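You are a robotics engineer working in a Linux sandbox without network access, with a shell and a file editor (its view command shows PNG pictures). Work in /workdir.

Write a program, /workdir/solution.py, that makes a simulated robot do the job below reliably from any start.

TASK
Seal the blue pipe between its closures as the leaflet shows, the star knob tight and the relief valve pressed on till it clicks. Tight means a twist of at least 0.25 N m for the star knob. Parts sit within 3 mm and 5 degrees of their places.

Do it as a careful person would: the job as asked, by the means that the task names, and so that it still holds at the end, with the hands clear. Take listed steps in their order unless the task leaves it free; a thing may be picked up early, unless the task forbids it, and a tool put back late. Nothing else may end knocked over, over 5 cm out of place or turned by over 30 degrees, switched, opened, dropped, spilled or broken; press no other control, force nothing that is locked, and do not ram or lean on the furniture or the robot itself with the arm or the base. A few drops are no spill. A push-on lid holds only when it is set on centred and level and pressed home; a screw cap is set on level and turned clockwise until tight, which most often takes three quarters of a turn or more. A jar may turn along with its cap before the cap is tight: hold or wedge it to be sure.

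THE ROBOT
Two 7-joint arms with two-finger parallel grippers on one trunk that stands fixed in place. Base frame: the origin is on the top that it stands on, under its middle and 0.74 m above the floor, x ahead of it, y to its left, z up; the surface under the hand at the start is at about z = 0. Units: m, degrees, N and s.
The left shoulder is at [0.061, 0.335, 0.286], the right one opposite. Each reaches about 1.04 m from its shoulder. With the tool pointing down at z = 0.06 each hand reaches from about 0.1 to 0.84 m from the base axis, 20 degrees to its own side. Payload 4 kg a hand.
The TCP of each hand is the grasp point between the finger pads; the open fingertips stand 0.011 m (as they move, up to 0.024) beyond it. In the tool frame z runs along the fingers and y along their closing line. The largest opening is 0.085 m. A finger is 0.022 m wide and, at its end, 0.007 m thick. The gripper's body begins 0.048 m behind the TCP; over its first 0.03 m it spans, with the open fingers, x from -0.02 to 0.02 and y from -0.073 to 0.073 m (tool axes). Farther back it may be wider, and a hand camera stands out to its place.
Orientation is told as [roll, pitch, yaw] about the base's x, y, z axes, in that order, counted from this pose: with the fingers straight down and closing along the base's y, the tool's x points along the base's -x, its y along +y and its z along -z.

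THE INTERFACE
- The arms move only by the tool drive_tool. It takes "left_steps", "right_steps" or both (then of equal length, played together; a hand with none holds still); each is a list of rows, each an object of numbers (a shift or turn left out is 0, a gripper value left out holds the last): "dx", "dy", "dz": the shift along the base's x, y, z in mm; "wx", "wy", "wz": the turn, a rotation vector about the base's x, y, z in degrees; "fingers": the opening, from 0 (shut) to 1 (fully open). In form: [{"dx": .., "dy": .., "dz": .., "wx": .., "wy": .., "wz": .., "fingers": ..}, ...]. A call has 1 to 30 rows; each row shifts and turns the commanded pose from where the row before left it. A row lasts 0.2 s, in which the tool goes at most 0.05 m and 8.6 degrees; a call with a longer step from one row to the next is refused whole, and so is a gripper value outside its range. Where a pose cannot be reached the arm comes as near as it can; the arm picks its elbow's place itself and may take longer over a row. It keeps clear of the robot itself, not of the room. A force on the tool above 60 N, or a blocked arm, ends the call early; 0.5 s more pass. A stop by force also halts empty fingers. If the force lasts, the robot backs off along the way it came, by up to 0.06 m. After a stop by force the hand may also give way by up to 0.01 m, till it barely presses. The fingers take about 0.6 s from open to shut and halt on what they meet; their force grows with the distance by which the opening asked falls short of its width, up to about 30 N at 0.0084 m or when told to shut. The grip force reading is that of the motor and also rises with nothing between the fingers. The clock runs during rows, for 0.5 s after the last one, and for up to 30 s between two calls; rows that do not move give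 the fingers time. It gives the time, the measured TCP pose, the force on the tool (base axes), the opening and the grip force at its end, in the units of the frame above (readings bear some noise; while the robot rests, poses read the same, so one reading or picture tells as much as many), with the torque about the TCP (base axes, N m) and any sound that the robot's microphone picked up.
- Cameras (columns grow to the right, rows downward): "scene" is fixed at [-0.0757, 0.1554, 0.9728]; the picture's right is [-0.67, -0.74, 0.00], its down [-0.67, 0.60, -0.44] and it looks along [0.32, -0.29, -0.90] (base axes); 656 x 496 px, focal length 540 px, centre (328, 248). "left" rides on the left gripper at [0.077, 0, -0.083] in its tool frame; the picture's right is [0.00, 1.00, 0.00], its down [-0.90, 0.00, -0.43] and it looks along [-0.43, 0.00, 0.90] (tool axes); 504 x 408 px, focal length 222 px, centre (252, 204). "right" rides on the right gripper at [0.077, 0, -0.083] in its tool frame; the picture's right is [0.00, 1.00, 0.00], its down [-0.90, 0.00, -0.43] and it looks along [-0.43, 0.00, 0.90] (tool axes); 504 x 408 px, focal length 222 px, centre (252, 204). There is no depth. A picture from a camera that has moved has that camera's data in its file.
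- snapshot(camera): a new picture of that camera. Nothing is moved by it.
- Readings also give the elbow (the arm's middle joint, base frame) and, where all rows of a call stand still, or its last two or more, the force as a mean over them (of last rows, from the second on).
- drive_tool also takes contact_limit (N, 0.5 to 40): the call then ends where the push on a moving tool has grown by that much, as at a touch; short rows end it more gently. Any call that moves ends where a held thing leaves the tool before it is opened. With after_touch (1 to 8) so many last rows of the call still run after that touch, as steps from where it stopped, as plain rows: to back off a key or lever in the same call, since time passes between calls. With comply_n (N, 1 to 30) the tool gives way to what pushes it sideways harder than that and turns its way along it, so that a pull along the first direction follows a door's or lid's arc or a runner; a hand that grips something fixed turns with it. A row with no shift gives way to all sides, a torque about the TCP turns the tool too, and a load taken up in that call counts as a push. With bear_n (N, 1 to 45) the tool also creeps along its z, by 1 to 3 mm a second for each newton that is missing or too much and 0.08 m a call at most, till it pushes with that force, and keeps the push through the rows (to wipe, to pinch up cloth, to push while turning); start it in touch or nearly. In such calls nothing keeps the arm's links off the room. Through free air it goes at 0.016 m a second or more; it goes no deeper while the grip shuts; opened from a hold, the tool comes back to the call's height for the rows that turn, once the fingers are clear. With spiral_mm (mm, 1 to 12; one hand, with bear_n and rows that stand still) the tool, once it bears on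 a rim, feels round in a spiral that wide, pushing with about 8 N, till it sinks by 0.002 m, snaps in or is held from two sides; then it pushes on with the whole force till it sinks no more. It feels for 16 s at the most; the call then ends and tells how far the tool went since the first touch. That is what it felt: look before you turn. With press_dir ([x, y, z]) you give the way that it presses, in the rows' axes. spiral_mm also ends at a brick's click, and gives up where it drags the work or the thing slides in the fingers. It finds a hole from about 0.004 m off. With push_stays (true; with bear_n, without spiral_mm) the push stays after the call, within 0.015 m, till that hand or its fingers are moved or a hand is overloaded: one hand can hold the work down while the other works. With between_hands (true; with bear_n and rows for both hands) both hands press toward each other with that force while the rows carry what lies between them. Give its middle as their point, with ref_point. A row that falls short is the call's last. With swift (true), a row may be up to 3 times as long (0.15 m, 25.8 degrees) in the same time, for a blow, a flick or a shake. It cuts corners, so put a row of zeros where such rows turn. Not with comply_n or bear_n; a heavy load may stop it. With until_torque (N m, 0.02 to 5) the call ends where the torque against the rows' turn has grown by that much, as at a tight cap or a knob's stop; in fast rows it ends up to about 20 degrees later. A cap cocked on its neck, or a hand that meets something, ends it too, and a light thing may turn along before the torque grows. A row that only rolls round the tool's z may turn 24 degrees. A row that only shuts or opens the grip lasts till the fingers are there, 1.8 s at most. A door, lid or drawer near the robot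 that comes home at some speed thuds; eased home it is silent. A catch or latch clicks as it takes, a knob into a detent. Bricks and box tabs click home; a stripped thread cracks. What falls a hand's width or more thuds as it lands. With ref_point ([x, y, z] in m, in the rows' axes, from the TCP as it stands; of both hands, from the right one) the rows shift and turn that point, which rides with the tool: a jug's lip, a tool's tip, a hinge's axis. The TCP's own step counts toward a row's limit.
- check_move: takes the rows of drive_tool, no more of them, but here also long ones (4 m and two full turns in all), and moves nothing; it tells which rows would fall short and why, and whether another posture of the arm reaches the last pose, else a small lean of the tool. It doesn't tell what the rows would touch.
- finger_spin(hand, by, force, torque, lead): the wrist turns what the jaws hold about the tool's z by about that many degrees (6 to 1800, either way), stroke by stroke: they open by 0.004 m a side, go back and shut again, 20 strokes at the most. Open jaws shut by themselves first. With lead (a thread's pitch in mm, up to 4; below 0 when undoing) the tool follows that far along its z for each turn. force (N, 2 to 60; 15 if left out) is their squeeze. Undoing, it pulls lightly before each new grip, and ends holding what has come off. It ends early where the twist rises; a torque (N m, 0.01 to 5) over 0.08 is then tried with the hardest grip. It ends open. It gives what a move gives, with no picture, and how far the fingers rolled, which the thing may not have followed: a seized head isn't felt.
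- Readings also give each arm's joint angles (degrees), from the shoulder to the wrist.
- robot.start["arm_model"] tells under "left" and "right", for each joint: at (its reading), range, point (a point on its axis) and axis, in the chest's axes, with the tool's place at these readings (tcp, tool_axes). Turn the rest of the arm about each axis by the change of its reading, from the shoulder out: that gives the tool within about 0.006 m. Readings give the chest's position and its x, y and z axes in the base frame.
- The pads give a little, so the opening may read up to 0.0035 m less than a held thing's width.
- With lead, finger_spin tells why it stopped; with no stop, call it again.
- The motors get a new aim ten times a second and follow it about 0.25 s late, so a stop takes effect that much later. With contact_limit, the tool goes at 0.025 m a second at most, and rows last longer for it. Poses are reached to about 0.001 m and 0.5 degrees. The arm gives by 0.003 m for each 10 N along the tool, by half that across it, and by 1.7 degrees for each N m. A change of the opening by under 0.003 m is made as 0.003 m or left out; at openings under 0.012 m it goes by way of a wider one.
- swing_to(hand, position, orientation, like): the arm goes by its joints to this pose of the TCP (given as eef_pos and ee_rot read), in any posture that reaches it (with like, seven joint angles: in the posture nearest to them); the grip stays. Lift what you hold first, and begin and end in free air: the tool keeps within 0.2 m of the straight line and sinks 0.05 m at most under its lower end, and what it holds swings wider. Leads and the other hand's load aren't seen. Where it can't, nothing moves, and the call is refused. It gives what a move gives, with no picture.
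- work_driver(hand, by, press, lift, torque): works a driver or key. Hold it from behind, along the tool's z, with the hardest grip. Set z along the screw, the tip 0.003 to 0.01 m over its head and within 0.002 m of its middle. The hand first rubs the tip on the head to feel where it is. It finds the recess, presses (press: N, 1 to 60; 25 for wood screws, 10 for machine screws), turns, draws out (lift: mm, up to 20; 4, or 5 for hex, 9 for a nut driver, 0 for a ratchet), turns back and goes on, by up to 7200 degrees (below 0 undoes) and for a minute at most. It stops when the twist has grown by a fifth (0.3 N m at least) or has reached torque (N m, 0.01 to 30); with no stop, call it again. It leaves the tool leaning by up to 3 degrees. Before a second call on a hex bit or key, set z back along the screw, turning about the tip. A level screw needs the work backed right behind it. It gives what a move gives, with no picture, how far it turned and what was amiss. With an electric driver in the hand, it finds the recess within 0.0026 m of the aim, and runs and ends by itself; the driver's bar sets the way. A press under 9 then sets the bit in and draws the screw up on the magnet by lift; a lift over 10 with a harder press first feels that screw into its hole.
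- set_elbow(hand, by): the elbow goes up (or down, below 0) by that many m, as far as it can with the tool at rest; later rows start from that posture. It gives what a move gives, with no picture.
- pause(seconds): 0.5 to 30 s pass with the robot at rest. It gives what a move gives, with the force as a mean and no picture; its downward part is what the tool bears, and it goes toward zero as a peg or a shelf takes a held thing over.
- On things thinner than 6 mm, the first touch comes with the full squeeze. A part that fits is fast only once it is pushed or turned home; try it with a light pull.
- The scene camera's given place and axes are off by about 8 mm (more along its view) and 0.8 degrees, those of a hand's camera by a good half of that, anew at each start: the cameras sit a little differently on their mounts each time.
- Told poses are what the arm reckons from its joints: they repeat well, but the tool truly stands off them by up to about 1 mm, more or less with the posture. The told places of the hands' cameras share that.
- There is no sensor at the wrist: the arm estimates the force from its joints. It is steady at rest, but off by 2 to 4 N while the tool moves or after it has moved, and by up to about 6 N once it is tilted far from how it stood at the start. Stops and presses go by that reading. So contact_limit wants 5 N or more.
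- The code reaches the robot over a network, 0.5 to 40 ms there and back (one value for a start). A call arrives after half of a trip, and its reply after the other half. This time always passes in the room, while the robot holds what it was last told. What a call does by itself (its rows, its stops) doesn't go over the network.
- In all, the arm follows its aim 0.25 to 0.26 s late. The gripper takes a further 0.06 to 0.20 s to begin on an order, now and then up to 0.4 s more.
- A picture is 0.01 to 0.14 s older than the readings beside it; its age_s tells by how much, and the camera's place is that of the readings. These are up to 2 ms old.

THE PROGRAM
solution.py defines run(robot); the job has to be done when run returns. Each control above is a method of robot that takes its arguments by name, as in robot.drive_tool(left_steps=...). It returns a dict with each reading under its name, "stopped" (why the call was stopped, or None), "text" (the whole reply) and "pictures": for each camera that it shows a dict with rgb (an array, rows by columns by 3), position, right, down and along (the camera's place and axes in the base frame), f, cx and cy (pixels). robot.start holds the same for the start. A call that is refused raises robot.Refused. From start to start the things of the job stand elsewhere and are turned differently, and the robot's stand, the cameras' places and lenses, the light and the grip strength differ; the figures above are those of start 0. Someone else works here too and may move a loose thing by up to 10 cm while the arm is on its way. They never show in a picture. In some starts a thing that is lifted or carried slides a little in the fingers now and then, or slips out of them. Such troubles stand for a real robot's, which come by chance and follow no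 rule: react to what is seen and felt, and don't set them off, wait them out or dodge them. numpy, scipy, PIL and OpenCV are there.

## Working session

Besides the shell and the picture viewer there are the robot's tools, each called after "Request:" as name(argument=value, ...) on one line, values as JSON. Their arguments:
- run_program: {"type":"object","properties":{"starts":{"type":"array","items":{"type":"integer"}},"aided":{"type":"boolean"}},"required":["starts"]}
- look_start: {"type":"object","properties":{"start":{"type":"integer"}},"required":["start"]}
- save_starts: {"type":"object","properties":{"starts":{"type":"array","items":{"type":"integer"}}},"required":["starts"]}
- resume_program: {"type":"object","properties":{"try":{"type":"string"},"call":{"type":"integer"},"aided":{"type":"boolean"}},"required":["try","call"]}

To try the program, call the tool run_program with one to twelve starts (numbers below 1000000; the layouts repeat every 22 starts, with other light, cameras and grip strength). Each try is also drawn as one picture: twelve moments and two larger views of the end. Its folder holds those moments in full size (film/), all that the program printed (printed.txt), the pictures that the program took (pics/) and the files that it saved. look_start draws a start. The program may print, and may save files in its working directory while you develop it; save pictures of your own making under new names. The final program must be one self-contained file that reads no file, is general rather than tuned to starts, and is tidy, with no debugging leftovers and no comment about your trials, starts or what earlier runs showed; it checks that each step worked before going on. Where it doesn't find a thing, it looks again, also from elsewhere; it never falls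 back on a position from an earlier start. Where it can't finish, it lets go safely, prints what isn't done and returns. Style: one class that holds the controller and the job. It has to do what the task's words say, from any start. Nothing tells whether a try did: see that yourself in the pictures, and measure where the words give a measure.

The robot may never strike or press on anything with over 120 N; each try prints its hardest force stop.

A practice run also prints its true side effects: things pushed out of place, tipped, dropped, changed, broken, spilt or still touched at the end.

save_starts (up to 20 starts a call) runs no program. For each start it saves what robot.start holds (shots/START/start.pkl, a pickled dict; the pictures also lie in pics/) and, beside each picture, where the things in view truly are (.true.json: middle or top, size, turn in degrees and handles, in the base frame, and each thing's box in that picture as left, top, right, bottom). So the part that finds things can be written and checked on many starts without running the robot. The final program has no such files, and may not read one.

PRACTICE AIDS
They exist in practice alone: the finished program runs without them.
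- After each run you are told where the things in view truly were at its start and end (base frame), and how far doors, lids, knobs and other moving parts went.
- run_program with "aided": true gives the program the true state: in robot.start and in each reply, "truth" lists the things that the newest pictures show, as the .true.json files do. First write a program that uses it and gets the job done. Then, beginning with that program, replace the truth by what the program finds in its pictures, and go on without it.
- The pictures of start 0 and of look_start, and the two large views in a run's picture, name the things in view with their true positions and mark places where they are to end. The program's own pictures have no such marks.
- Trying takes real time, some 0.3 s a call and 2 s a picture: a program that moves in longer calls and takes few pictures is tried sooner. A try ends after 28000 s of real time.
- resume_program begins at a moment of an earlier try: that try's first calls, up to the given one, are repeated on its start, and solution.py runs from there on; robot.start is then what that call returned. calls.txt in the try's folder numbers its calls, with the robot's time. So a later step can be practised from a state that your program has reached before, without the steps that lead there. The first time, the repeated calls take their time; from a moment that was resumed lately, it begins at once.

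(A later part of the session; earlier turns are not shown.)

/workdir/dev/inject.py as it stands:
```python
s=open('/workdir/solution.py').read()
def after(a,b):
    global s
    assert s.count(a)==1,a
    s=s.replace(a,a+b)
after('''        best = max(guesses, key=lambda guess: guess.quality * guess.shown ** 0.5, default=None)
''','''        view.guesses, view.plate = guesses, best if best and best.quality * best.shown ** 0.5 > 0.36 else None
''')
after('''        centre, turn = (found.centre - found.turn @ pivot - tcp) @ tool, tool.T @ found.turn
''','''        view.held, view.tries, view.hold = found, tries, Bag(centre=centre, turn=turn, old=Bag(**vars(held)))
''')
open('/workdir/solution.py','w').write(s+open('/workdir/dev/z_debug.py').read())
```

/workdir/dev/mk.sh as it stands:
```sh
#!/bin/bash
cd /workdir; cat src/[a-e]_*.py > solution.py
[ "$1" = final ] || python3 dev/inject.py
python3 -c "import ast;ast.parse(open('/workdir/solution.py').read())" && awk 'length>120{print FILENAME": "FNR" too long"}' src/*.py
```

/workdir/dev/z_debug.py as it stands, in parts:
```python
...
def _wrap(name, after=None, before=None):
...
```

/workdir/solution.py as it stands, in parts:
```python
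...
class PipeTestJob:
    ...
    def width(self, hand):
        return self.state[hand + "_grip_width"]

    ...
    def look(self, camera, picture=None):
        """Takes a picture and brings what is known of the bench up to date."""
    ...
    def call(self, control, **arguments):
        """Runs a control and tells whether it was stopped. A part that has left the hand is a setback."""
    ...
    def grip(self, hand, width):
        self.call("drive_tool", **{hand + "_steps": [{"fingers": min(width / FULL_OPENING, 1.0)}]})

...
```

View /workdir/runs/035_start44/film.png

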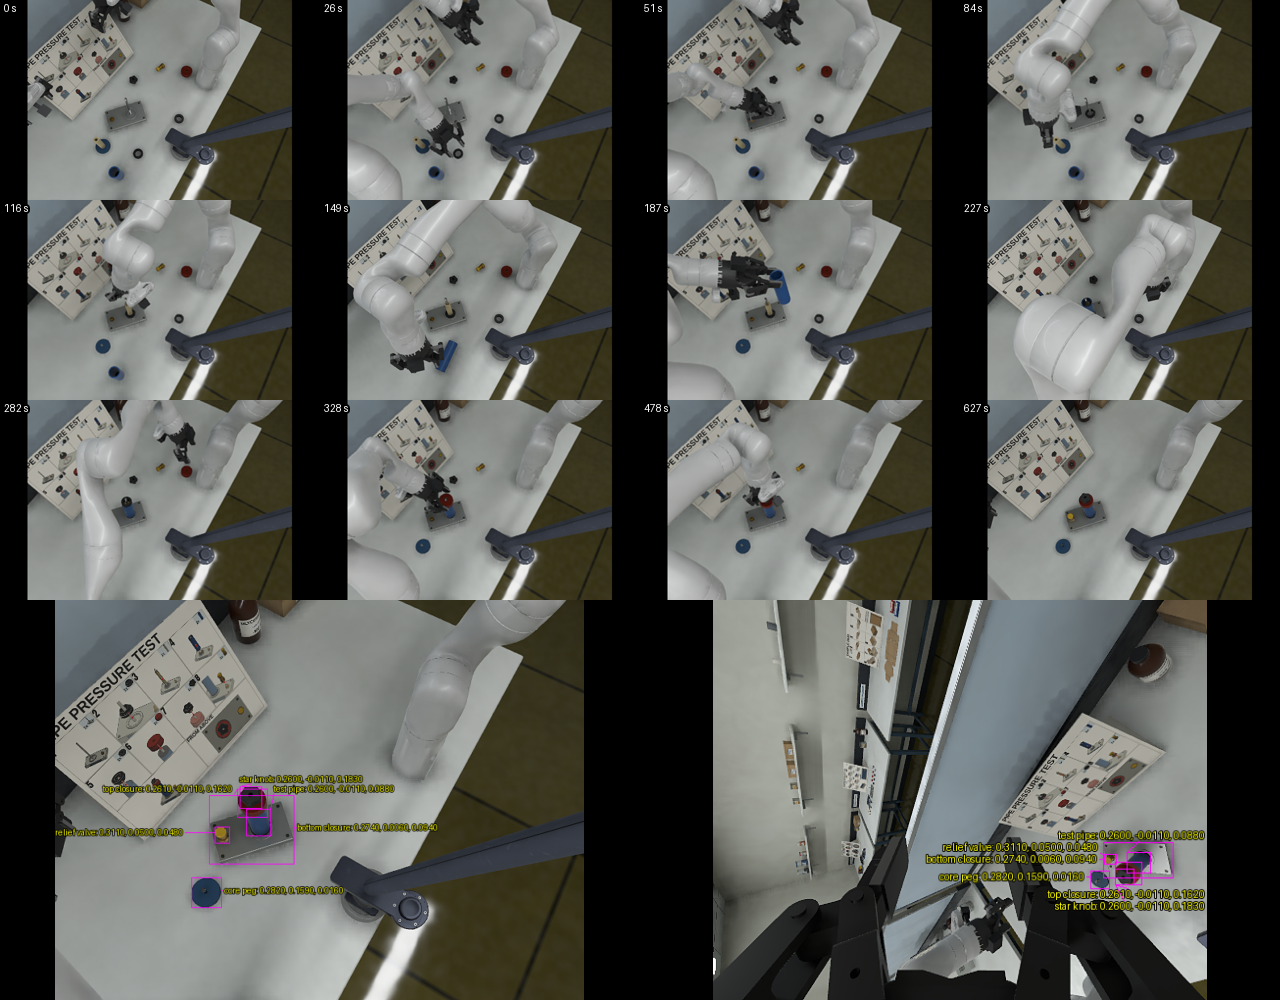

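```bash
cd /workdir; cp -r src /tmp/src_035; cp solution.py /tmp/solution_035.py; grep -n "finger_spin" runs/035_start44/calls.txt | cut -c1-250; grep -h "finger_spin" runs/034_start4/printed.txt | cut -c1-500
```

```text
228:228 417.5 s finger_spin
229:229 477.8 s finger_spin
230:230 539.3 s finger_spin
231:231 554.6 s finger_spin
232:232 567.8 s finger_spin
    338.0 l finger_spin -> [149.9 -41.3 209.1] [1.0, 0.1, -30.3] F [1.2, 0.8, -0.6] w 54.9 0.1 ['fingers rolled: 720.0', 'strokes: 5']
    399.3 l finger_spin -> [150.2 -41.8 206.8] [2.0, 0.2, -30.4] F [0.4, -0.6, 0.1] w 54.9 0.1 ['fingers rolled: 720.0', 'strokes: 6']
    461.5 l finger_spin -> [148.9 -40.7 204.4] [1.9, 0.5, -30.5] F [-0.4, 0.7, -0.4] w 54.9 0.1 ['fingers rolled: 720.0', 'strokes: 6']
    475.7 l finger_spin -> [148.4 -40.9 204.5] [1.1, -0.9, -7.5] F [1.7, 0.4, 0.2] w 55.5 0.1 ['fingers rolled: 33.0', 'strokes: 2', 'stopped: the twist at the wrist rose to the torque asked for']
    487.4 l finger_spin -> [148.6 -40.5 204.2] [0.6, -0.8, -10.5] F [1.3, 0.8, -0.9] w 53.1 0.1 ['fingers rolled: 1.0', 'strokes: 2', 'stopped: the twist at the wrist rose to the torque asked for']
```

```bash
cd /workdir; cat > dev/z_torque.py <<'E'

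# ---- test: how much twist the tightened knob takes before it moves on
def _probe(s,r,step):
    hand=s.hold.hand
    def yaws():
        s.look(hand); return [(x['name'],x['yaw']) for x in _LOG[-1]['truth'] or [] if x['name'] in('star knob','bottom closure')]
    print('RESULT before',yaws()); s.grip(hand,0); s.call('pause',seconds=0.5)
    t0=s.state[hand+'_wrist_torque'][2]; print('RESULT gripped',t0,s.width(hand),yaws())
    for i in range(14):
        s.call('drive_tool',**{hand+'_steps':[{'wz':-1.0},{},{}]})
        t=s.state[hand+'_wrist_torque'][2]; print('RESULT',i,'yaw',s.state[hand+'_ee_rot'][2],'torque',t,yaws())
        if abs(t)>0.6: break
    raise SystemExit
_wrap('tighten',_probe)
_run2=_run
def _run(robot):
    try: _run2(robot)
    except SystemExit: pass
E
dev/mk.sh; cat dev/z_torque.py >> solution.py
```

```text
(no output)
```

Request:
run_program(starts=[47,49], aided=true)

```text
start 47: the program ran to its end; ended at 452 s after 175 calls; force stops 0; side effects: pt knob is still touched; picture: runs/036_start47/film.png
truly, at the start (base frame, m): bottom closure middle [0.27, -0.331, 0.094], turned 102.0 degrees; pipe seal middle [0.142, -0.236, 0.008], turned -107.0 degrees; filler core middle [0.175, -0.117, 0.065], turned -59.0 degrees; test pipe middle [0.059, -0.143, 0.06], turned -29.0 degrees; pipe seal middle [0.36, -0.502, 0.008], turned -64.0 degrees; top closure middle [0.417, -0.557, 0.01], turned -21.0 degrees; star knob middle [0.426, -0.392, 0.012], turned -25.0 degrees; relief valve middle [0.439, -0.47, 0.011], turned 23.0 degrees; leaflet middle [0.431, -0.103, 0.133], turned -35.0 degrees
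truly, at the end (base frame, m): bottom closure middle [0.27, -0.331, 0.094], turned 102.0 degrees; pipe seal middle [0.275, -0.352, 0.028], turned -43.0 degrees; test pipe middle [0.275, -0.352, 0.088], turned 31.0 degrees; pipe seal middle [0.275, -0.352, 0.148], turned -50.0 degrees; top closure middle [0.275, -0.352, 0.162], turned -81.0 degrees; star knob middle [0.275, -0.353, 0.183], turned -64.0 degrees; relief valve middle [0.439, -0.47, 0.011], turned 23.0 degrees; leaflet middle [0.431, -0.103, 0.133], turned -35.0 degrees; core peg middle [0.175, -0.117, 0.016], turned -59.0 degrees
p90 q0.87 l0.15 u1.8 e[-1.4  0.4  0.2] T90 | peg[ 175. -117.] p0 q0.75 l0.15 u1.2
      SEAT star knob foot 171.1 (rest 179.0, home 172.0) q0.81 s1.00 [-0.8 -0.2] tilt 0  e[-0.7  0.5 -0.4]
   LOOK 55 right 0.1s plate q0.75 s0.69 u2.0 [ 269.7 -331.5] yaw101.4 e[-0.3 -0.5 -0.5]
         *valve[ 438. -470.] p90 q0.87 l0.15 u1.8 e[-1.4  0.3  0.2] T90 | peg[ 175. -117.] p0 q0.75 l0.15 u1.2
RESULT before [('bottom closure', 102.0), ('star knob', -63.0)]
    446.5 r drive 1x{'fingers': 0.0}  -> [ 274.3 -352.5  205.9] [0.0, -0.6, 80.9] F [-1.0, 0.8, -1.6] w 35.3 38.9 
    447.5 r pause -> [ 274.3 -352.5  205.9] [0.0, -0.6, 80.9] F [1.2, 1.1, -2.1] w 35.3 38.3 
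   LOOK 56 right 0.1s plate q0.73 s0.69 u2.0 [ 269.8 -331.4] yaw101.4 e[-0.2 -0.4 -0.5]
         *valve[ 438. -470.] p90 q0.88 l0.15 u1.8 e[-1.4  0.4  0.2] T90 | *peg[ 175. -117.] p0 q0.75 l0.15 u1.2
RESULT gripped 0.18 0.0353 [('bottom closure', 102.0), ('star knob', -63.0)]
    448.7 r drive 3x{'wz': -1.0}  -> [ 274.3 -352.4  205.9] [0.0, -0.6, 80.4] F [1.0, -0.3, -2.5] w 35.3 39.0 
   LOOK 57 right 0.1s plate q0.74 s0.69 u2.0 [ 269.9 -331.3] yaw101.3 e[-0.1 -0.3 -0.5]
         *valve[ 438. -470.] p90 q0.84 l0.15 u1.8 e[-1.3  0.3  0.2] T90 | *peg[ 175. -117.] p0 q0.75 l0.15 u1.2
RESULT 0 yaw 80.4 torque 0.35 [('bottom closure', 102.0), ('star knob', -64.0)]
    449.9 r drive 3x{'wz': -1.0}  -> [ 274.3 -352.4  205.8] [0.1, -0.5, 79.7] F [0.0, 0.6, -2.2] w 35.3 38.4 
   LOOK 58 right 0.1s plate q0.71 s0.68 u2.1 [ 269.6 -331.6] yaw101.4 e[-0.4 -0.6 -0.5]
         *valve[ 438. -470.] p90 q0.86 l0.15 u1.8 e[-1.3  0.4  0.2] T90 | *peg[ 175. -117.] p0 q0.75 l0.15 u1.2
RESULT 1 yaw 79.7 torque 0.59 [('bottom closure', 102.0), ('star knob', -64.0)]
    451.1 r drive 3x{'wz': -1.0}  -> [ 274.3 -352.4  205.8] [0.2, -0.5, 78.9] F [-1.8, 0.6, -1.8] w 35.3 38.5 
   LOOK 59 right 0.1s plate q0.73 s0.69 u2.0 [ 269.6 -331.6] yaw101.3 e[-0.4 -0.6 -0.5]
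         *valve[ 438. -470.] p90 q0.88 l0.15 u1.8 e[-1.4  0.3  0.2] T90 | *peg[ 175. -117.] p0 q0.75 l0.15 u1.2
RESULT 2 yaw 78.9 torque 0.6 [('bottom closure', 102.0), ('star knob', -64.0)]
    452.3 r drive 3x{'wz': -1.0}  -> [ 274.3 -352.4  205.8] [0.2, -0.5, 78.2] F [-0.8, 0.0, -1.8] w 35.3 38.9 
   LOOK 60 right 0.1s plate q0.75 s0.69 u2.0 [ 269.8 -331.6] yaw101.2 e[-0.2 -0.6 -0.5]
         *valve[ 438. -470.] p90 q0.86 l0.15 u1.8 e[-1.2  0.3  0.2] T90 | *peg[ 175. -117.] p0 q0.75 l0.15 u1.2
RESULT 3 yaw 78.2 torque 0.65 [('bottom closure', 102.0), ('star knob', -64.0)]

start 49: the program ran to its end; ended at 521 s after 213 calls; force stops 0; side effects: pt knob is still touched; picture: runs/036_start49/film.png
truly, at the start (base frame, m): bottom closure middle [0.172, 0.024, 0.094], turned -76.0 degrees; pipe seal middle [0.036, 0.15, 0.008], turned -109.0 degrees; filler core middle [0.221, 0.171, 0.065], turned -86.0 degrees; test pipe middle [0.158, 0.341, 0.06], turned -49.0 degrees; pipe seal middle [0.058, -0.095, 0.008], turned -60.0 degrees; top closure middle [0.011, -0.196, 0.01], turned 5.0 degrees; star knob middle [0.3, -0.117, 0.012], turned -115.0 degrees; relief valve middle [0.136, -0.115, 0.011], turned 151.0 degrees; leaflet middle [0.43, 0.18, 0.133], turned -102.0 degrees; core peg middle [0.221, 0.171, 0.016], turned -86.0 degrees; reagent bottle middle [0.54, -0.39, 0.078], turned -105.0 degrees
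truly, at the end (base frame, m): bottom closure middle [0.172, 0.024, 0.094], turned -76.0 degrees; pipe seal middle [0.166, 0.046, 0.028], turned -24.0 degrees; test pipe middle [0.166, 0.047, 0.088], turned -34.0 degrees; top closure middle [0.166, 0.045, 0.162], turned 110.0 degrees; star knob middle [0.167, 0.046, 0.183], turned -167.0 degrees; relief valve middle [0.136, -0.115, 0.011], turned 151.0 degrees; core peg middle [0.22, 0.171, 0.016], turned -86.0 degrees; leaflet middle [0.43, 0.18, 0.133], turned -102.0 degrees; reagent bottle middle [0.54, -0.39, 0.078], turned -105.0 degrees; retain box middle [0.54, -0.57, 0.038], turned -93.0 degrees
.2 0.0 ['fingers rolled: 27.0', 'strokes: 2', 'stopped: the twist at the wrist rose to the torque asked for']
    514.3 l finger_spin -> [166.5  46.1 204.5] [-0.2, 0.1, -57.4] F [0.8, -0.5, -1.9] w 53.2 0.1 ['fingers rolled: 1.0', 'strokes: 2', 'stopped: the twist at the wrist rose to the torque asked for']
   LOOK 64 left 0.1s plate q0.75 s0.68 u2.2 [171.6  24.4] yaw-76.1 e[-0.4  0.4 -0.5]
         *peg[220. 171.] p0 q0.94 l0.15 u1.5 | *valve[ 136. -116.] p89 q0.89 l0.15 u1.5 e[ 0.1 -0.5  0.2] T90
      SEAT star knob foot 172.4 (rest 179.0, home 172.0) q0.86 s1.00 [0.1 0.2] tilt 0  e[-0.6 -0.   0.9]
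   LOOK 65 left 0.1s plate q0.76 s0.68 u2.2 [171.6  24.4] yaw-76.1 e[-0.4  0.4 -0.5]
         *peg[220. 171.] p0 q0.94 l0.15 u1.5 | *valve[ 136. -116.] p89 q0.89 l0.15 u1.5 e[ 0.1 -0.5  0.2] T90
RESULT before [('bottom closure', -76.0), ('star knob', -167.0)]
    516.0 l drive 1x{'fingers': 0.0}  -> [166.6  46.2 204.6] [-0.1, 0.1, -57.4] F [0.3, -3.4, -2.6] w 35.2 35.5 
    517.0 r pause -> [ 362.8 -409.9  369.7] [0.0, 0.0, 79.9] F [0.9, 0.1, 3.1] w 32.8 0.1 
   LOOK 66 left 0.1s plate q0.73 s0.68 u2.2 [171.7  24.3] yaw-76.1 e[-0.3  0.3 -0.5]
         *peg[220. 170.] p0 q0.94 l0.15 u1.5 | *valve[ 136. -116.] p89 q0.89 l0.15 u1.5 e[ 0.1 -0.5  0.2] T90
RESULT gripped 0.04 0.0352 [('bottom closure', -76.0), ('star knob', -167.0)]
    518.2 l drive 3x{'wz': -1.0}  -> [166.5  46.1 204.5] [0.0, 0.1, -58.1] F [-1.5, -0.8, -2.9] w 35.2 35.8 
   LOOK 67 left 0.1s plate q0.75 s0.68 u2.2 [171.6  24.1] yaw-76.2 e[-0.4  0.1 -0.5]
         *peg[220. 170.] p0 q0.94 l0.15 u1.5 | *valve[ 136. -116.] p89 q0.89 l0.15 u1.5 e[ 0.1 -0.5  0.2] T90
RESULT 0 yaw -58.1 torque 0.56 [('bottom closure', -76.0), ('star knob', -167.0)]
    519.4 l drive 3x{'wz': -1.0}  -> [166.5  46.1 204.5] [0.1, 0.2, -58.8] F [-0.6, 1.0, 0.0] w 35.2 36.4 
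   LOOK 68 left 0.1s plate q0.75 s0.68 u2.2 [171.9  24.3] yaw-76.2 e[-0.1  0.3 -0.5]
         *peg[220. 171.] p0 q0.94 l0.15 u1.5 | *valve[ 136. -116.] p89 q0.89 l0.15 u1.5 e[ 0.1 -0.5  0.2] T90
RESULT 1 yaw -58.8 torque 0.53 [('bottom closure', -76.0), ('star knob', -167.0)]
    520.6 l drive 3x{'wz': -1.0}  -> [166.5  46.2 204.4] [0.1, 0.1, -59.6] F [0.3, 0.1, -0.5] w 35.2 35.8 
   LOOK 69 left 0.1s plate q0.74 s0.68 u2.2 [171.8  24.2] yaw-76.1 e[-0.2  0.2 -0.5]
         *peg[220. 170.] p0 q0.95 l0.15 u1.5 | *valve[ 136. -116.] p89 q0.89 l0.15 u1.5 e[ 0.1 -0.5  0.2] T90
RESULT 2 yaw -59.6 torque 0.65 [('bottom closure', -76.0), ('star knob', -167.0)]
```

```bash
cd /workdir; dev/mk.sh final; grep -h "RESULT\|finger_spin" runs/036*/printed.txt | cut -c1-220
```

```text
    296.2 r finger_spin -> [ 274.7 -352.2  210.5] [0.7, -0.3, 104.6] F [-0.3, 0.5, -1.4] w 54.7 0.0 ['fingers rolled: 720.0', 'strokes: 6']
    356.3 r finger_spin -> [ 274.4 -352.   209. ] [0.5, -0.8, 104.4] F [-1.3, 0.8, -1.6] w 54.7 0.1 ['fingers rolled: 720.0', 'strokes: 6']
    416.3 r finger_spin -> [ 274.3 -353.1  205.8] [-0.3, -0.7, 104.0] F [1.4, -0.2, -0.9] w 54.7 0.0 ['fingers rolled: 720.0', 'strokes: 6']
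    433.4 r finger_spin -> [ 274.2 -352.7  205.6] [-0.1, -0.6, 85.1] F [-1.4, -0.2, -1.6] w 55.1 0.0 ['fingers rolled: 68.0', 'strokes: 2', 'stopped: the twist at the wrist rose to the torque asked for']
    445.2 r finger_spin -> [ 274.3 -352.5  205.8] [0.0, -0.6, 80.9] F [-0.9, 0.8, -2.0] w 52.4 0.1 ['fingers rolled: 1.0', 'strokes: 2', 'stopped: the twist at the wrist rose to the torque asked for']
RESULT before [('bottom closure', 102.0), ('star knob', -63.0)]
RESULT gripped 0.18 0.0353 [('bottom closure', 102.0), ('star knob', -63.0)]
RESULT 0 yaw 80.4 torque 0.35 [('bottom closure', 102.0), ('star knob', -64.0)]
RESULT 1 yaw 79.7 torque 0.59 [('bottom closure', 102.0), ('star knob', -64.0)]
RESULT 2 yaw 78.9 torque 0.6 [('bottom closure', 102.0), ('star knob', -64.0)]
RESULT 3 yaw 78.2 torque 0.65 [('bottom closure', 102.0), ('star knob', -64.0)]
    366.7 l finger_spin -> [166.7  45.9 208.8] [-0.2, -0.6, -75.0] F [0.1, 1.7, -1.1] w 54.8 0.0 ['fingers rolled: 720.0', 'strokes: 5']
    427.4 l finger_spin -> [166.8  46.  206.3] [-0.2, -0.2, -74.8] F [0.5, 0.6, -1.3] w 54.8 0.1 ['fingers rolled: 720.0', 'strokes: 5']
    487.9 l finger_spin -> [166.8  46.2 204.2] [-0.6, -0.6, -74.9] F [1.2, 0.4, -1.5] w 54.8 0.1 ['fingers rolled: 720.0', 'strokes: 5']
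    502.1 l finger_spin -> [166.5  46.3 204.7] [-0.6, -0.2, -50.5] F [-1.0, 0.1, -0.2] w 55.2 0.0 ['fingers rolled: 27.0', 'strokes: 2', 'stopped: the twist at the wrist rose to the torque asked for']
    514.3 l finger_spin -> [166.5  46.1 204.5] [-0.2, 0.1, -57.4] F [0.8, -0.5, -1.9] w 53.2 0.1 ['fingers rolled: 1.0', 'strokes: 2', 'stopped: the twist at the wrist rose to the torque asked for']
RESULT before [('bottom closure', -76.0), ('star knob', -167.0)]
RESULT gripped 0.04 0.0352 [('bottom closure', -76.0), ('star knob', -167.0)]
RESULT 0 yaw -58.1 torque 0.56 [('bottom closure', -76.0), ('star knob', -167.0)]
RESULT 1 yaw -58.8 torque 0.53 [('bottom closure', -76.0), ('star knob', -167.0)]
RESULT 2 yaw -59.6 torque 0.65 [('bottom closure', -76.0), ('star knob', -167.0)]
```

```bash
cd /workdir; cmp solution.py /tmp/solution_035.py && echo same
```

```text
same
```

Request:
run_program(starts=[45,48,50,53,54,56,57,60,62,64,66,73])

```text
start 45: the program ran to its end; ended at 550 s after 222 calls; force stops 0; side effects: none; picture: runs/037_start45/film.png
truly, at the start (base frame, m): bottom closure middle [0.179, 0.08, 0.094], turned 104.0 degrees; pipe seal middle [0.166, 0.234, 0.008], turned -52.0 degrees; filler core middle [0.267, 0.328, 0.065], turned -75.0 degrees; test pipe middle [0.185, 0.314, 0.06], turned -52.0 degrees; pipe seal middle [0.204, -0.081, 0.008], turned -112.0 degrees; top closure middle [0.126, -0.164, 0.01], turned -18.0 degrees; star knob middle [0.332, -0.086, 0.012], turned -75.0 degrees; relief valve middle [0.246, -0.163, 0.011], turned 29.0 degrees; leaflet middle [0.51, 0.09, 0.133], turned -99.0 degrees; core peg middle [0.267, 0.328, 0.016], turned -75.0 degrees
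truly, at the end (base frame, m): bottom closure middle [0.179, 0.08, 0.094], turned 104.0 degrees; pipe seal middle [0.184, 0.058, 0.028], turned -25.0 degrees; test pipe middle [0.184, 0.057, 0.088], turned -37.0 degrees; top closure middle [0.184, 0.058, 0.162], turned -3.0 degrees; star knob middle [0.184, 0.058, 0.183], turned -83.0 degrees; relief valve middle [0.165, 0.136, 0.048], turned 31.0 degrees; leaflet middle [0.51, 0.09, 0.133], turned -99.0 degrees; core peg middle [0.267, 0.327, 0.016], turned -75.0 degrees
The pipe is sealed, the star knob is tight and the relief valve is on.

start 48: the program ran to its end; ended at 596 s after 256 calls; force stops 0; side effects: none; picture: runs/037_start48/film.png
truly, at the start (base frame, m): bottom closure middle [0.145, -0.063, 0.094], turned -101.0 degrees; pipe seal middle [0.055, 0.118, 0.008], turned 10.0 degrees; filler core middle [0.265, 0.109, 0.065], turned -69.0 degrees; test pipe middle [0.163, 0.187, 0.06], turned -89.0 degrees; pipe seal middle [0.003, -0.163, 0.008], turned -103.0 degrees; top closure middle [0.165, -0.39, 0.01], turned -113.0 degrees; star knob middle [0.2, -0.26, 0.012], turned 99.0 degrees; relief valve middle [0.355, -0.338, 0.011], turned -138.0 degrees; reagent bottle middle [0.59, -0.54, 0.078], turned -105.0 degrees; leaflet middle [0.477, 0.038, 0.133], turned -76.0 degrees; retain box middle [0.59, -0.72, 0.038], turned -93.0 degrees; core peg middle [0.265, 0.109, 0.016], turned -69.0 degrees
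truly, at the end (base frame, m): bottom closure middle [0.145, -0.063, 0.094], turned -101.0 degrees; pipe seal middle [0.15, -0.041, 0.028], turned 12.0 degrees; test pipe middle [0.151, -0.041, 0.088], turned 31.0 degrees; top closure middle [0.15, -0.041, 0.162], turned -83.0 degrees; star knob middle [0.149, -0.041, 0.183], turned 57.0 degrees; relief valve middle [0.135, -0.12, 0.048], turned -17.0 degrees; leaflet middle [0.477, 0.038, 0.133], turned -76.0 degrees; core peg middle [0.265, 0.109, 0.016], turned -69.0 degrees; reagent bottle middle [0.59, -0.54, 0.078], turned -105.0 degrees
The pipe is sealed, the star knob is tight and the relief valve is on.

start 50: the program ran to its end; ended at 818 s after 396 calls; force stops 0; side effects: none; picture: runs/037_start50/film.png
truly, at the start (base frame, m): bottom closure middle [0.193, 0.079, 0.094], turned -68.0 degrees; pipe seal middle [0.04, 0.133, 0.008], turned 25.0 degrees; filler core middle [0.246, 0.294, 0.065], turned -119.0 degrees; test pipe middle [0.233, 0.401, 0.06], turned 28.0 degrees; pipe seal middle [0.145, -0.093, 0.008], turned -112.0 degrees; top closure middle [0.13, -0.168, 0.01], turned -104.0 degrees; star knob middle [0.242, -0.108, 0.012], turned -99.0 degrees; relief valve middle [0.335, -0.104, 0.011], turned 68.0 degrees; leaflet middle [0.471, 0.124, 0.133], turned -89.0 degrees; core peg middle [0.246, 0.294, 0.016], turned -119.0 degrees; reagent bottle middle [0.59, -0.34, 0.078], turned -105.0 degrees
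truly, at the end (base frame, m): bottom closure middle [0.194, 0.08, 0.094], turned -67.0 degrees; pipe seal middle [0.186, 0.1, 0.028], turned 15.0 degrees; test pipe middle [0.186, 0.1, 0.088], turned 72.0 degrees; top closure middle [0.185, 0.1, 0.162], turned -90.0 degrees; star knob middle [0.185, 0.1, 0.183], turned 90.0 degrees; relief valve middle [0.216, 0.027, 0.048], turned -47.0 degrees; leaflet middle [0.471, 0.124, 0.133], turned -89.0 degrees; core peg middle [0.246, 0.294, 0.016], turned -119.0 degrees; reagent bottle middle [0.59, -0.34, 0.078], turned -105.0 degrees
Setback: the star knob slipped out of the hand
Setback: the star knob is not where it was
Setback: the star knob does not go into its place
Setback: the star knob does not go into its place
Setback: the star knob is not where it was
The pipe is sealed, the star knob is tight and the relief valve is on.

start 53: the program ran to its end; ended at 621 s after 257 calls; force stops 0; side effects: none; picture: runs/037_start53/film.png
truly, at the start (base frame, m): bottom closure middle [0.201, -0.037, 0.094], turned -73.0 degrees; pipe seal middle [0.146, 0.215, 0.008], turned -68.0 degrees; filler core middle [0.275, 0.179, 0.065], turned -82.0 degrees; test pipe middle [0.168, 0.318, 0.06], turned -110.0 degrees; pipe seal middle [0.085, -0.16, 0.008], turned -77.0 degrees; top closure middle [0.165, -0.265, 0.01], turned -115.0 degrees; star knob middle [0.183, -0.167, 0.012], turned -65.0 degrees; relief valve middle [0.329, -0.145, 0.011], turned 148.0 degrees; leaflet middle [0.491, 0.04, 0.133], turned -96.0 degrees; reagent bottle middle [0.59, -0.44, 0.078], turned -105.0 degrees; retain box middle [0.59, -0.62, 0.038], turned -93.0 degrees; core peg middle [0.275, 0.179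, 0.016], turned -82.0 degrees
truly, at the end (base frame, m): bottom closure middle [0.201, -0.037, 0.094], turned -73.0 degrees; pipe seal middle [0.195, -0.016, 0.028], turned 2.0 degrees; test pipe middle [0.195, -0.016, 0.088], turned -26.0 degrees; top closure middle [0.194, -0.017, 0.162], turned -146.0 degrees; star knob middle [0.194, -0.016, 0.183], turned -95.0 degrees; relief valve middle [0.217, -0.093, 0.048], turned -44.0 degrees; leaflet middle [0.491, 0.04, 0.133], turned -96.0 degrees; core peg middle [0.275, 0.179, 0.016], turned -82.0 degrees; reagent bottle middle [0.59, -0.44, 0.078], turned -105.0 degrees
Setback: the pipe slipped out of the hand
Setback: the pipe slipped out of the hand
The pipe is sealed, the star knob is tight and the relief valve is on.

start 54: the program ran to its end; ended at 529 s after 219 calls; force stops 0; side effects: none; picture: runs/037_start54/film.png
truly, at the start (base frame, m): bottom closure middle [0.274, -0.294, 0.094], turned 7.0 degrees; pipe seal middle [0.122, -0.256, 0.008], turned -41.0 degrees; filler core middle [0.281, -0.09, 0.065], turned -51.0 degrees; test pipe middle [0.045, -0.168, 0.06], turned 35.0 degrees; pipe seal middle [0.295, -0.475, 0.008], turned -62.0 degrees; top closure middle [0.399, -0.545, 0.01], turned -73.0 degrees; star knob middle [0.475, -0.302, 0.012], turned -58.0 degrees; relief valve middle [0.382, -0.394, 0.02], turned -33.0 degrees; core peg middle [0.281, -0.09, 0.016], turned -51.0 degrees; leaflet middle [0.587, -0.17, 0.133], turned -39.0 degrees
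truly, at the end (base frame, m): bottom closure middle [0.274, -0.294, 0.094], turned 7.0 degrees; pipe seal middle [0.252, -0.296, 0.028], turned -22.0 degrees; filler core middle [0.252, -0.297, 0.077], turned -52.0 degrees; test pipe middle [0.253, -0.296, 0.088], turned 64.0 degrees; top closure middle [0.253, -0.297, 0.162], turned -88.0 degrees; star knob middle [0.252, -0.297, 0.183], turned -85.0 degrees; relief valve middle [0.331, -0.288, 0.048], turned -3.0 degrees; leaflet middle [0.587, -0.17, 0.133], turned -39.0 degrees; core peg middle [0.281, -0.09, 0.016], turned -51.0 degrees
The pipe is sealed, the star knob is tight and the relief valve is on.

start 56: the program ran to its end; ended at 114 s after 65 calls; force stops 0; side effects: none; picture: runs/037_start56/film.png
truly, at the start (base frame, m): bottom closure middle [0.189, 0.069, 0.094], turned 90.0 degrees; pipe seal middle [0.014, 0.101, 0.008], turned -106.0 degrees; filler core middle [0.233, 0.279, 0.065], turned -76.0 degrees; test pipe middle [-0.037, 0.206, 0.06], turned -48.0 degrees; pipe seal middle [0.185, -0.053, 0.008], turned -97.0 degrees; top closure middle [0.042, -0.233, 0.01], turned -78.0 degrees; star knob middle [0.175, -0.165, 0.012], turned 61.0 degrees; relief valve middle [0.318, -0.186, 0.02], turned -118.0 degrees; leaflet middle [0.428, 0.105, 0.133], turned -79.0 degrees; reagent bottle middle [0.54, -0.39, 0.078], turned -105.0 degrees; core peg middle [0.233, 0.279, 0.016], turned -76.0 degrees
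truly, at the end (base frame, m): bottom closure middle [0.189, 0.069, 0.094], turned 90.0 degrees; pipe seal middle [-0.016, 0.123, 0.008], turned 145.0 degrees; filler core middle [0.233, 0.279, 0.065], turned -76.0 degrees; test pipe middle [-0.037, 0.206, 0.06], turned -48.0 degrees; pipe seal middle [0.002, -0.219, 0.016], turned 64.0 degrees; top closure middle [0.042, -0.233, 0.01], turned -78.0 degrees; star knob middle [0.175, -0.165, 0.012], turned 61.0 degrees; relief valve middle [0.318, -0.186, 0.02], turned -118.0 degrees; reagent bottle middle [0.54, -0.39, 0.078], turned -105.0 degrees; leaflet middle [0.428, 0.105, 0.133], turned -79.0 degrees
Setback: the seal slipped out of the hand
Setback: the seal slipped out of the hand
Setback: no hand can take the lower seal
Setback: no hand can take the lower seal
Setback: no hand can take the lower seal
Setback: no hand can take the lower seal
Setback: no hand can take the lower seal
Setback: no hand can take the lower seal
Not done: lower seal, filler core, pipe, upper seal, top closure, star knob, relief valve

start 57: the program ran to its end; ended at 612 s after 252 calls; force stops 0; side effects: none; picture: runs/037_start57/film.png
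truly, at the start (base frame, m): bottom closure middle [0.222, 0.289, 0.094], turned -115.0 degrees; pipe seal middle [0.197, 0.451, 0.008], turned -101.0 degrees; filler core middle [0.253, 0.541, 0.065], turned -103.0 degrees; test pipe middle [0.059, 0.543, 0.06], turned -96.0 degrees; pipe seal middle [0.143, 0.155, 0.008], turned -104.0 degrees; top closure middle [0.101, 0.026, 0.01], turned -78.0 degrees; star knob middle [0.229, 0.161, 0.012], turned -97.0 degrees; relief valve middle [0.353, 0.087, 0.011], turned -15.0 degrees; leaflet middle [0.477, 0.379, 0.133], turned -72.0 degrees; reagent bottle middle [0.59, -0.14, 0.078], turned -105.0 degrees; core peg middle [0.253, 0.541, 0.016], turned -103.0 degrees
truly, at the end (base frame, m): bottom closure middle [0.222, 0.289, 0.094], turned -115.0 degrees; pipe seal middle [0.231, 0.309, 0.028], turned -53.0 degrees; filler core middle [0.231, 0.309, 0.077], turned 152.0 degrees; test pipe middle [0.231, 0.309, 0.088], turned 159.0 degrees; pipe seal middle [0.231, 0.309, 0.148], turned -165.0 degrees; top closure middle [0.231, 0.309, 0.162], turned -168.0 degrees; star knob middle [0.231, 0.309, 0.183], turned -99.0 degrees; relief valve middle [0.198, 0.236, 0.048], turned -61.0 degrees; reagent bottle middle [0.59, -0.14, 0.078], turned -105.0 degrees; core peg middle [0.253, 0.541, 0.016], turned -103.0 degrees
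Setback: the seal is not where it was
The pipe is sealed, the star knob is tight and the relief valve is on.

start 60: the program ran to its end; ended at 698 s after 306 calls; force stops 0; side effects: none; picture: runs/037_start60/film.png
truly, at the start (base frame, m): bottom closure middle [0.219, -0.054, 0.094], turned 31.0 degrees; pipe seal middle [0.234, -0.247, 0.008], turned -4.0 degrees; filler core middle [0.019, -0.209, 0.065], turned 123.0 degrees; test pipe middle [0.19, -0.341, 0.06], turned -103.0 degrees; pipe seal middle [0.149, 0.159, 0.008], turned 65.0 degrees; top closure middle [0.308, 0.205, 0.01], turned 60.0 degrees; star knob middle [0.076, 0.149, 0.012], turned 107.0 degrees; relief valve middle [0.205, 0.227, 0.011], turned -4.0 degrees
truly, at the end (base frame, m): bottom closure middle [0.219, -0.054, 0.094], turned 31.0 degrees; pipe seal middle [0.2, -0.064, 0.028], turned -5.0 degrees; test pipe middle [0.199, -0.064, 0.088], turned 4.0 degrees; pipe seal middle [0.199, -0.065, 0.148], turned 48.0 degrees; top closure middle [0.2, -0.064, 0.162], turned 57.0 degrees; star knob middle [0.2, -0.065, 0.183], turned 44.0 degrees; relief valve middle [0.268, -0.024, 0.048], turned 30.0 degrees
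Setback: the seal is not where it was
Setback: the pipe slipped out of the hand
Setback: the pipe slipped out of the hand
Setback: the top closure slipped out of the hand
The pipe is sealed, the star knob is tight and the relief valve is on.

start 62: the program ran to its end; ended at 538 s after 225 calls; force stops 0; side effects: none; picture: runs/037_start62/film.png
truly, at the start (base frame, m): bottom closure middle [0.352, -0.375, 0.094], turned -26.0 degrees; pipe seal middle [0.198, -0.431, 0.008], turned 130.0 degrees; filler core middle [0.176, -0.254, 0.065], turned -19.0 degrees; test pipe middle [0.161, -0.108, 0.06], turned -67.0 degrees; pipe seal middle [0.401, -0.543, 0.008], turned -35.0 degrees; top closure middle [0.338, -0.583, 0.01], turned 124.0 degrees; star knob middle [0.487, -0.485, 0.012], turned -166.0 degrees; relief valve middle [0.548, -0.587, 0.02], turned -37.0 degrees; leaflet middle [0.559, -0.1, 0.133], turned -31.0 degrees; core peg middle [0.176, -0.254, 0.016], turned -19.0 degrees
truly, at the end (base frame, m): bottom closure middle [0.352, -0.375, 0.094], turned -26.0 degrees; pipe seal middle [0.332, -0.365, 0.028], turned -107.0 degrees; filler core middle [0.333, -0.365, 0.077], turned 26.0 degrees; test pipe middle [0.332, -0.364, 0.088], turned -157.0 degrees; pipe seal middle [0.332, -0.365, 0.148], turned -3.0 degrees; top closure middle [0.333, -0.366, 0.162], turned 154.0 degrees; star knob middle [0.333, -0.366, 0.183], turned 171.0 degrees; relief valve middle [0.404, -0.401, 0.048], turned 98.0 degrees
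The pipe is sealed, the star knob is tight and the relief valve is on.

start 64: the program ran to its end; ended at 700 s after 273 calls; force stops 0; side effects: none; picture: runs/037_start64/film.png
truly, at the start (base frame, m): bottom closure middle [0.149, -0.198, 0.094], turned 19.0 degrees; pipe seal middle [0.208, -0.058, 0.008], turned -16.0 degrees; filler core middle [0.284, 0.053, 0.065], turned -91.0 degrees; test pipe middle [0.134, 0.154, 0.06], turned -61.0 degrees; pipe seal middle [0.02, -0.208, 0.008], turned -100.0 degrees; star knob middle [0.148, -0.328, 0.012], turned -89.0 degrees; relief valve middle [0.247, -0.474, 0.011], turned -46.0 degrees; leaflet middle [0.456, -0.067, 0.133], turned -98.0 degrees; reagent bottle middle [0.54, -0.59, 0.078], turned -105.0 degrees; core peg middle [0.284, 0.053, 0.016], turned -91.0 degrees; retain box middle [0.54, -0.77, 0.038], turned -93.0 degrees
truly, at the end (base frame, m): bottom closure middle [0.149, -0.198, 0.094], turned 19.0 degrees; pipe seal middle [0.128, -0.206, 0.028], turned 4.0 degrees; test pipe middle [0.127, -0.205, 0.088], turned 74.0 degrees; top closure middle [0.128, -0.206, 0.162], turned -1.0 degrees; star knob middle [0.128, -0.205, 0.183], turned -71.0 degrees; relief valve middle [0.204, -0.179, 0.048], turned 91.0 degrees
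Setback: the star knob is not to be seen
The pipe is sealed, the star knob is tight and the relief valve is on.

start 66: the program ran to its end; ended at 528 s after 221 calls; force stops 0; side effects: none; picture: runs/037_start66/film.png
truly, at the start (base frame, m): 
truly, at the end (base frame, m): bottom closure middle [0.274, 0.006, 0.094], turned 50.0 degrees; pipe seal middle [0.26, -0.011, 0.028], turned -9.0 degrees; test pipe middle [0.26, -0.011, 0.088], turned -171.0 degrees; pipe seal middle [0.26, -0.011, 0.148], turned -63.0 degrees; top closure middle [0.261, -0.011, 0.162], turned -93.0 degrees; star knob middle [0.26, -0.011, 0.183], turned 107.0 degrees; relief valve middle [0.312, 0.049, 0.048], turned 46.0 degrees; core peg middle [0.282, 0.16, 0.016], turned -122.0 degrees
The pipe is sealed, the star knob is tight and the relief valve is on.

start 73: the program ran to its end; ended at 822 s after 422 calls; force stops 0; side effects: pt seal high on the floor; picture: runs/037_start73/film.png
truly, at the start (base frame, m): bottom closure middle [0.157, -0.199, 0.094], turned -91.0 degrees; pipe seal middle [0.042, -0.111, 0.008], turned -60.0 degrees; filler core middle [0.191, 0.059, 0.065], turned -129.0 degrees; test pipe middle [0.174, -0.045, 0.06], turned 45.0 degrees; pipe seal middle [0.008, -0.227, 0.008], turned -100.0 degrees; star knob middle [0.269, -0.273, 0.012], turned -147.0 degrees; relief valve middle [0.198, -0.394, 0.011], turned -70.0 degrees; leaflet middle [0.464, -0.266, 0.133], turned -102.0 degrees; reagent bottle middle [0.54, -0.59, 0.078], turned -105.0 degrees; core peg middle [0.191, 0.059, 0.016], turned -129.0 degrees; retain box middle [0.54, -0.77, 0.038], turned -93.0 degrees
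truly, at the end (base frame, m): bottom closure middle [0.157, -0.199, 0.094], turned -91.0 degrees; pipe seal middle [0.157, -0.177, 0.028], turned 106.0 degrees; filler core middle [0.158, -0.176, 0.077], turned -69.0 degrees; test pipe middle [0.157, -0.176, 0.088], turned 30.0 degrees; top closure middle [0.059, -0.438, 0.01], turned -87.0 degrees; star knob middle [0.269, -0.273, 0.012], turned -147.0 degrees; relief valve middle [0.198, -0.394, 0.011], turned -70.0 degrees
Setback: something is in the way of the left hand
Setback: something is in the way of the left hand
Setback: something is in the way of the left hand
Setback: the seal slipped out of the hand
Setback: the upper seal, the base plate or the leaflet is not to be found
Setback: the upper seal, the base plate or the leaflet is not to be found
Setback: the upper seal, the base plate or the leaflet is not to be found
Setback: the upper seal, the base plate or the leaflet is not to be found
Not done: upper seal, top closure, star knob, relief valve
```

```bash
cd /workdir; ls; ls runs | tail -30; cat runs/037_start56/printed.txt; echo ------; cat runs/037_start73/printed.txt; wc -l src/*.py
```

```text
dev
pics
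runs
shots
solution.py
src
start0
034_start23
034_start24
034_start26
034_start4
035_start44
035_start46
035_start47
035_start49
035_start51
035_start52
035_start55
035_start58
035_start59
035_start61
035_start63
035_start65
036_start47
036_start49
037_start45
037_start48
037_start50
037_start53
037_start54
037_start56
037_start57
037_start60
037_start62
037_start64
037_start66
037_start73
Setback: the seal slipped out of the hand
Setback: the seal slipped out of the hand
Setback: no hand can take the lower seal
Setback: no hand can take the lower seal
Setback: no hand can take the lower seal
Setback: no hand can take the lower seal
Setback: no hand can take the lower seal
Setback: no hand can take the lower seal
Not done: lower seal, filler core, pipe, upper seal, top closure, star knob, relief valve
------
Setback: something is in the way of the left hand
Setback: something is in the way of the left hand
Setback: something is in the way of the left hand
Setback: the seal slipped out of the hand
Setback: the upper seal, the base plate or the leaflet is not to be found
Setback: the upper seal, the base plate or the leaflet is not to be found
Setback: the upper seal, the base plate or the leaflet is not to be found
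Setback: the upper seal, the base plate or the leaflet is not to be found
Not done: upper seal, top closure, star knob, relief valve
  595 src/a_head.py
  130 src/b_robot.py
  175 src/c_see.py
  259 src/d_move.py
  575 src/e_job.py
 1734 total
```

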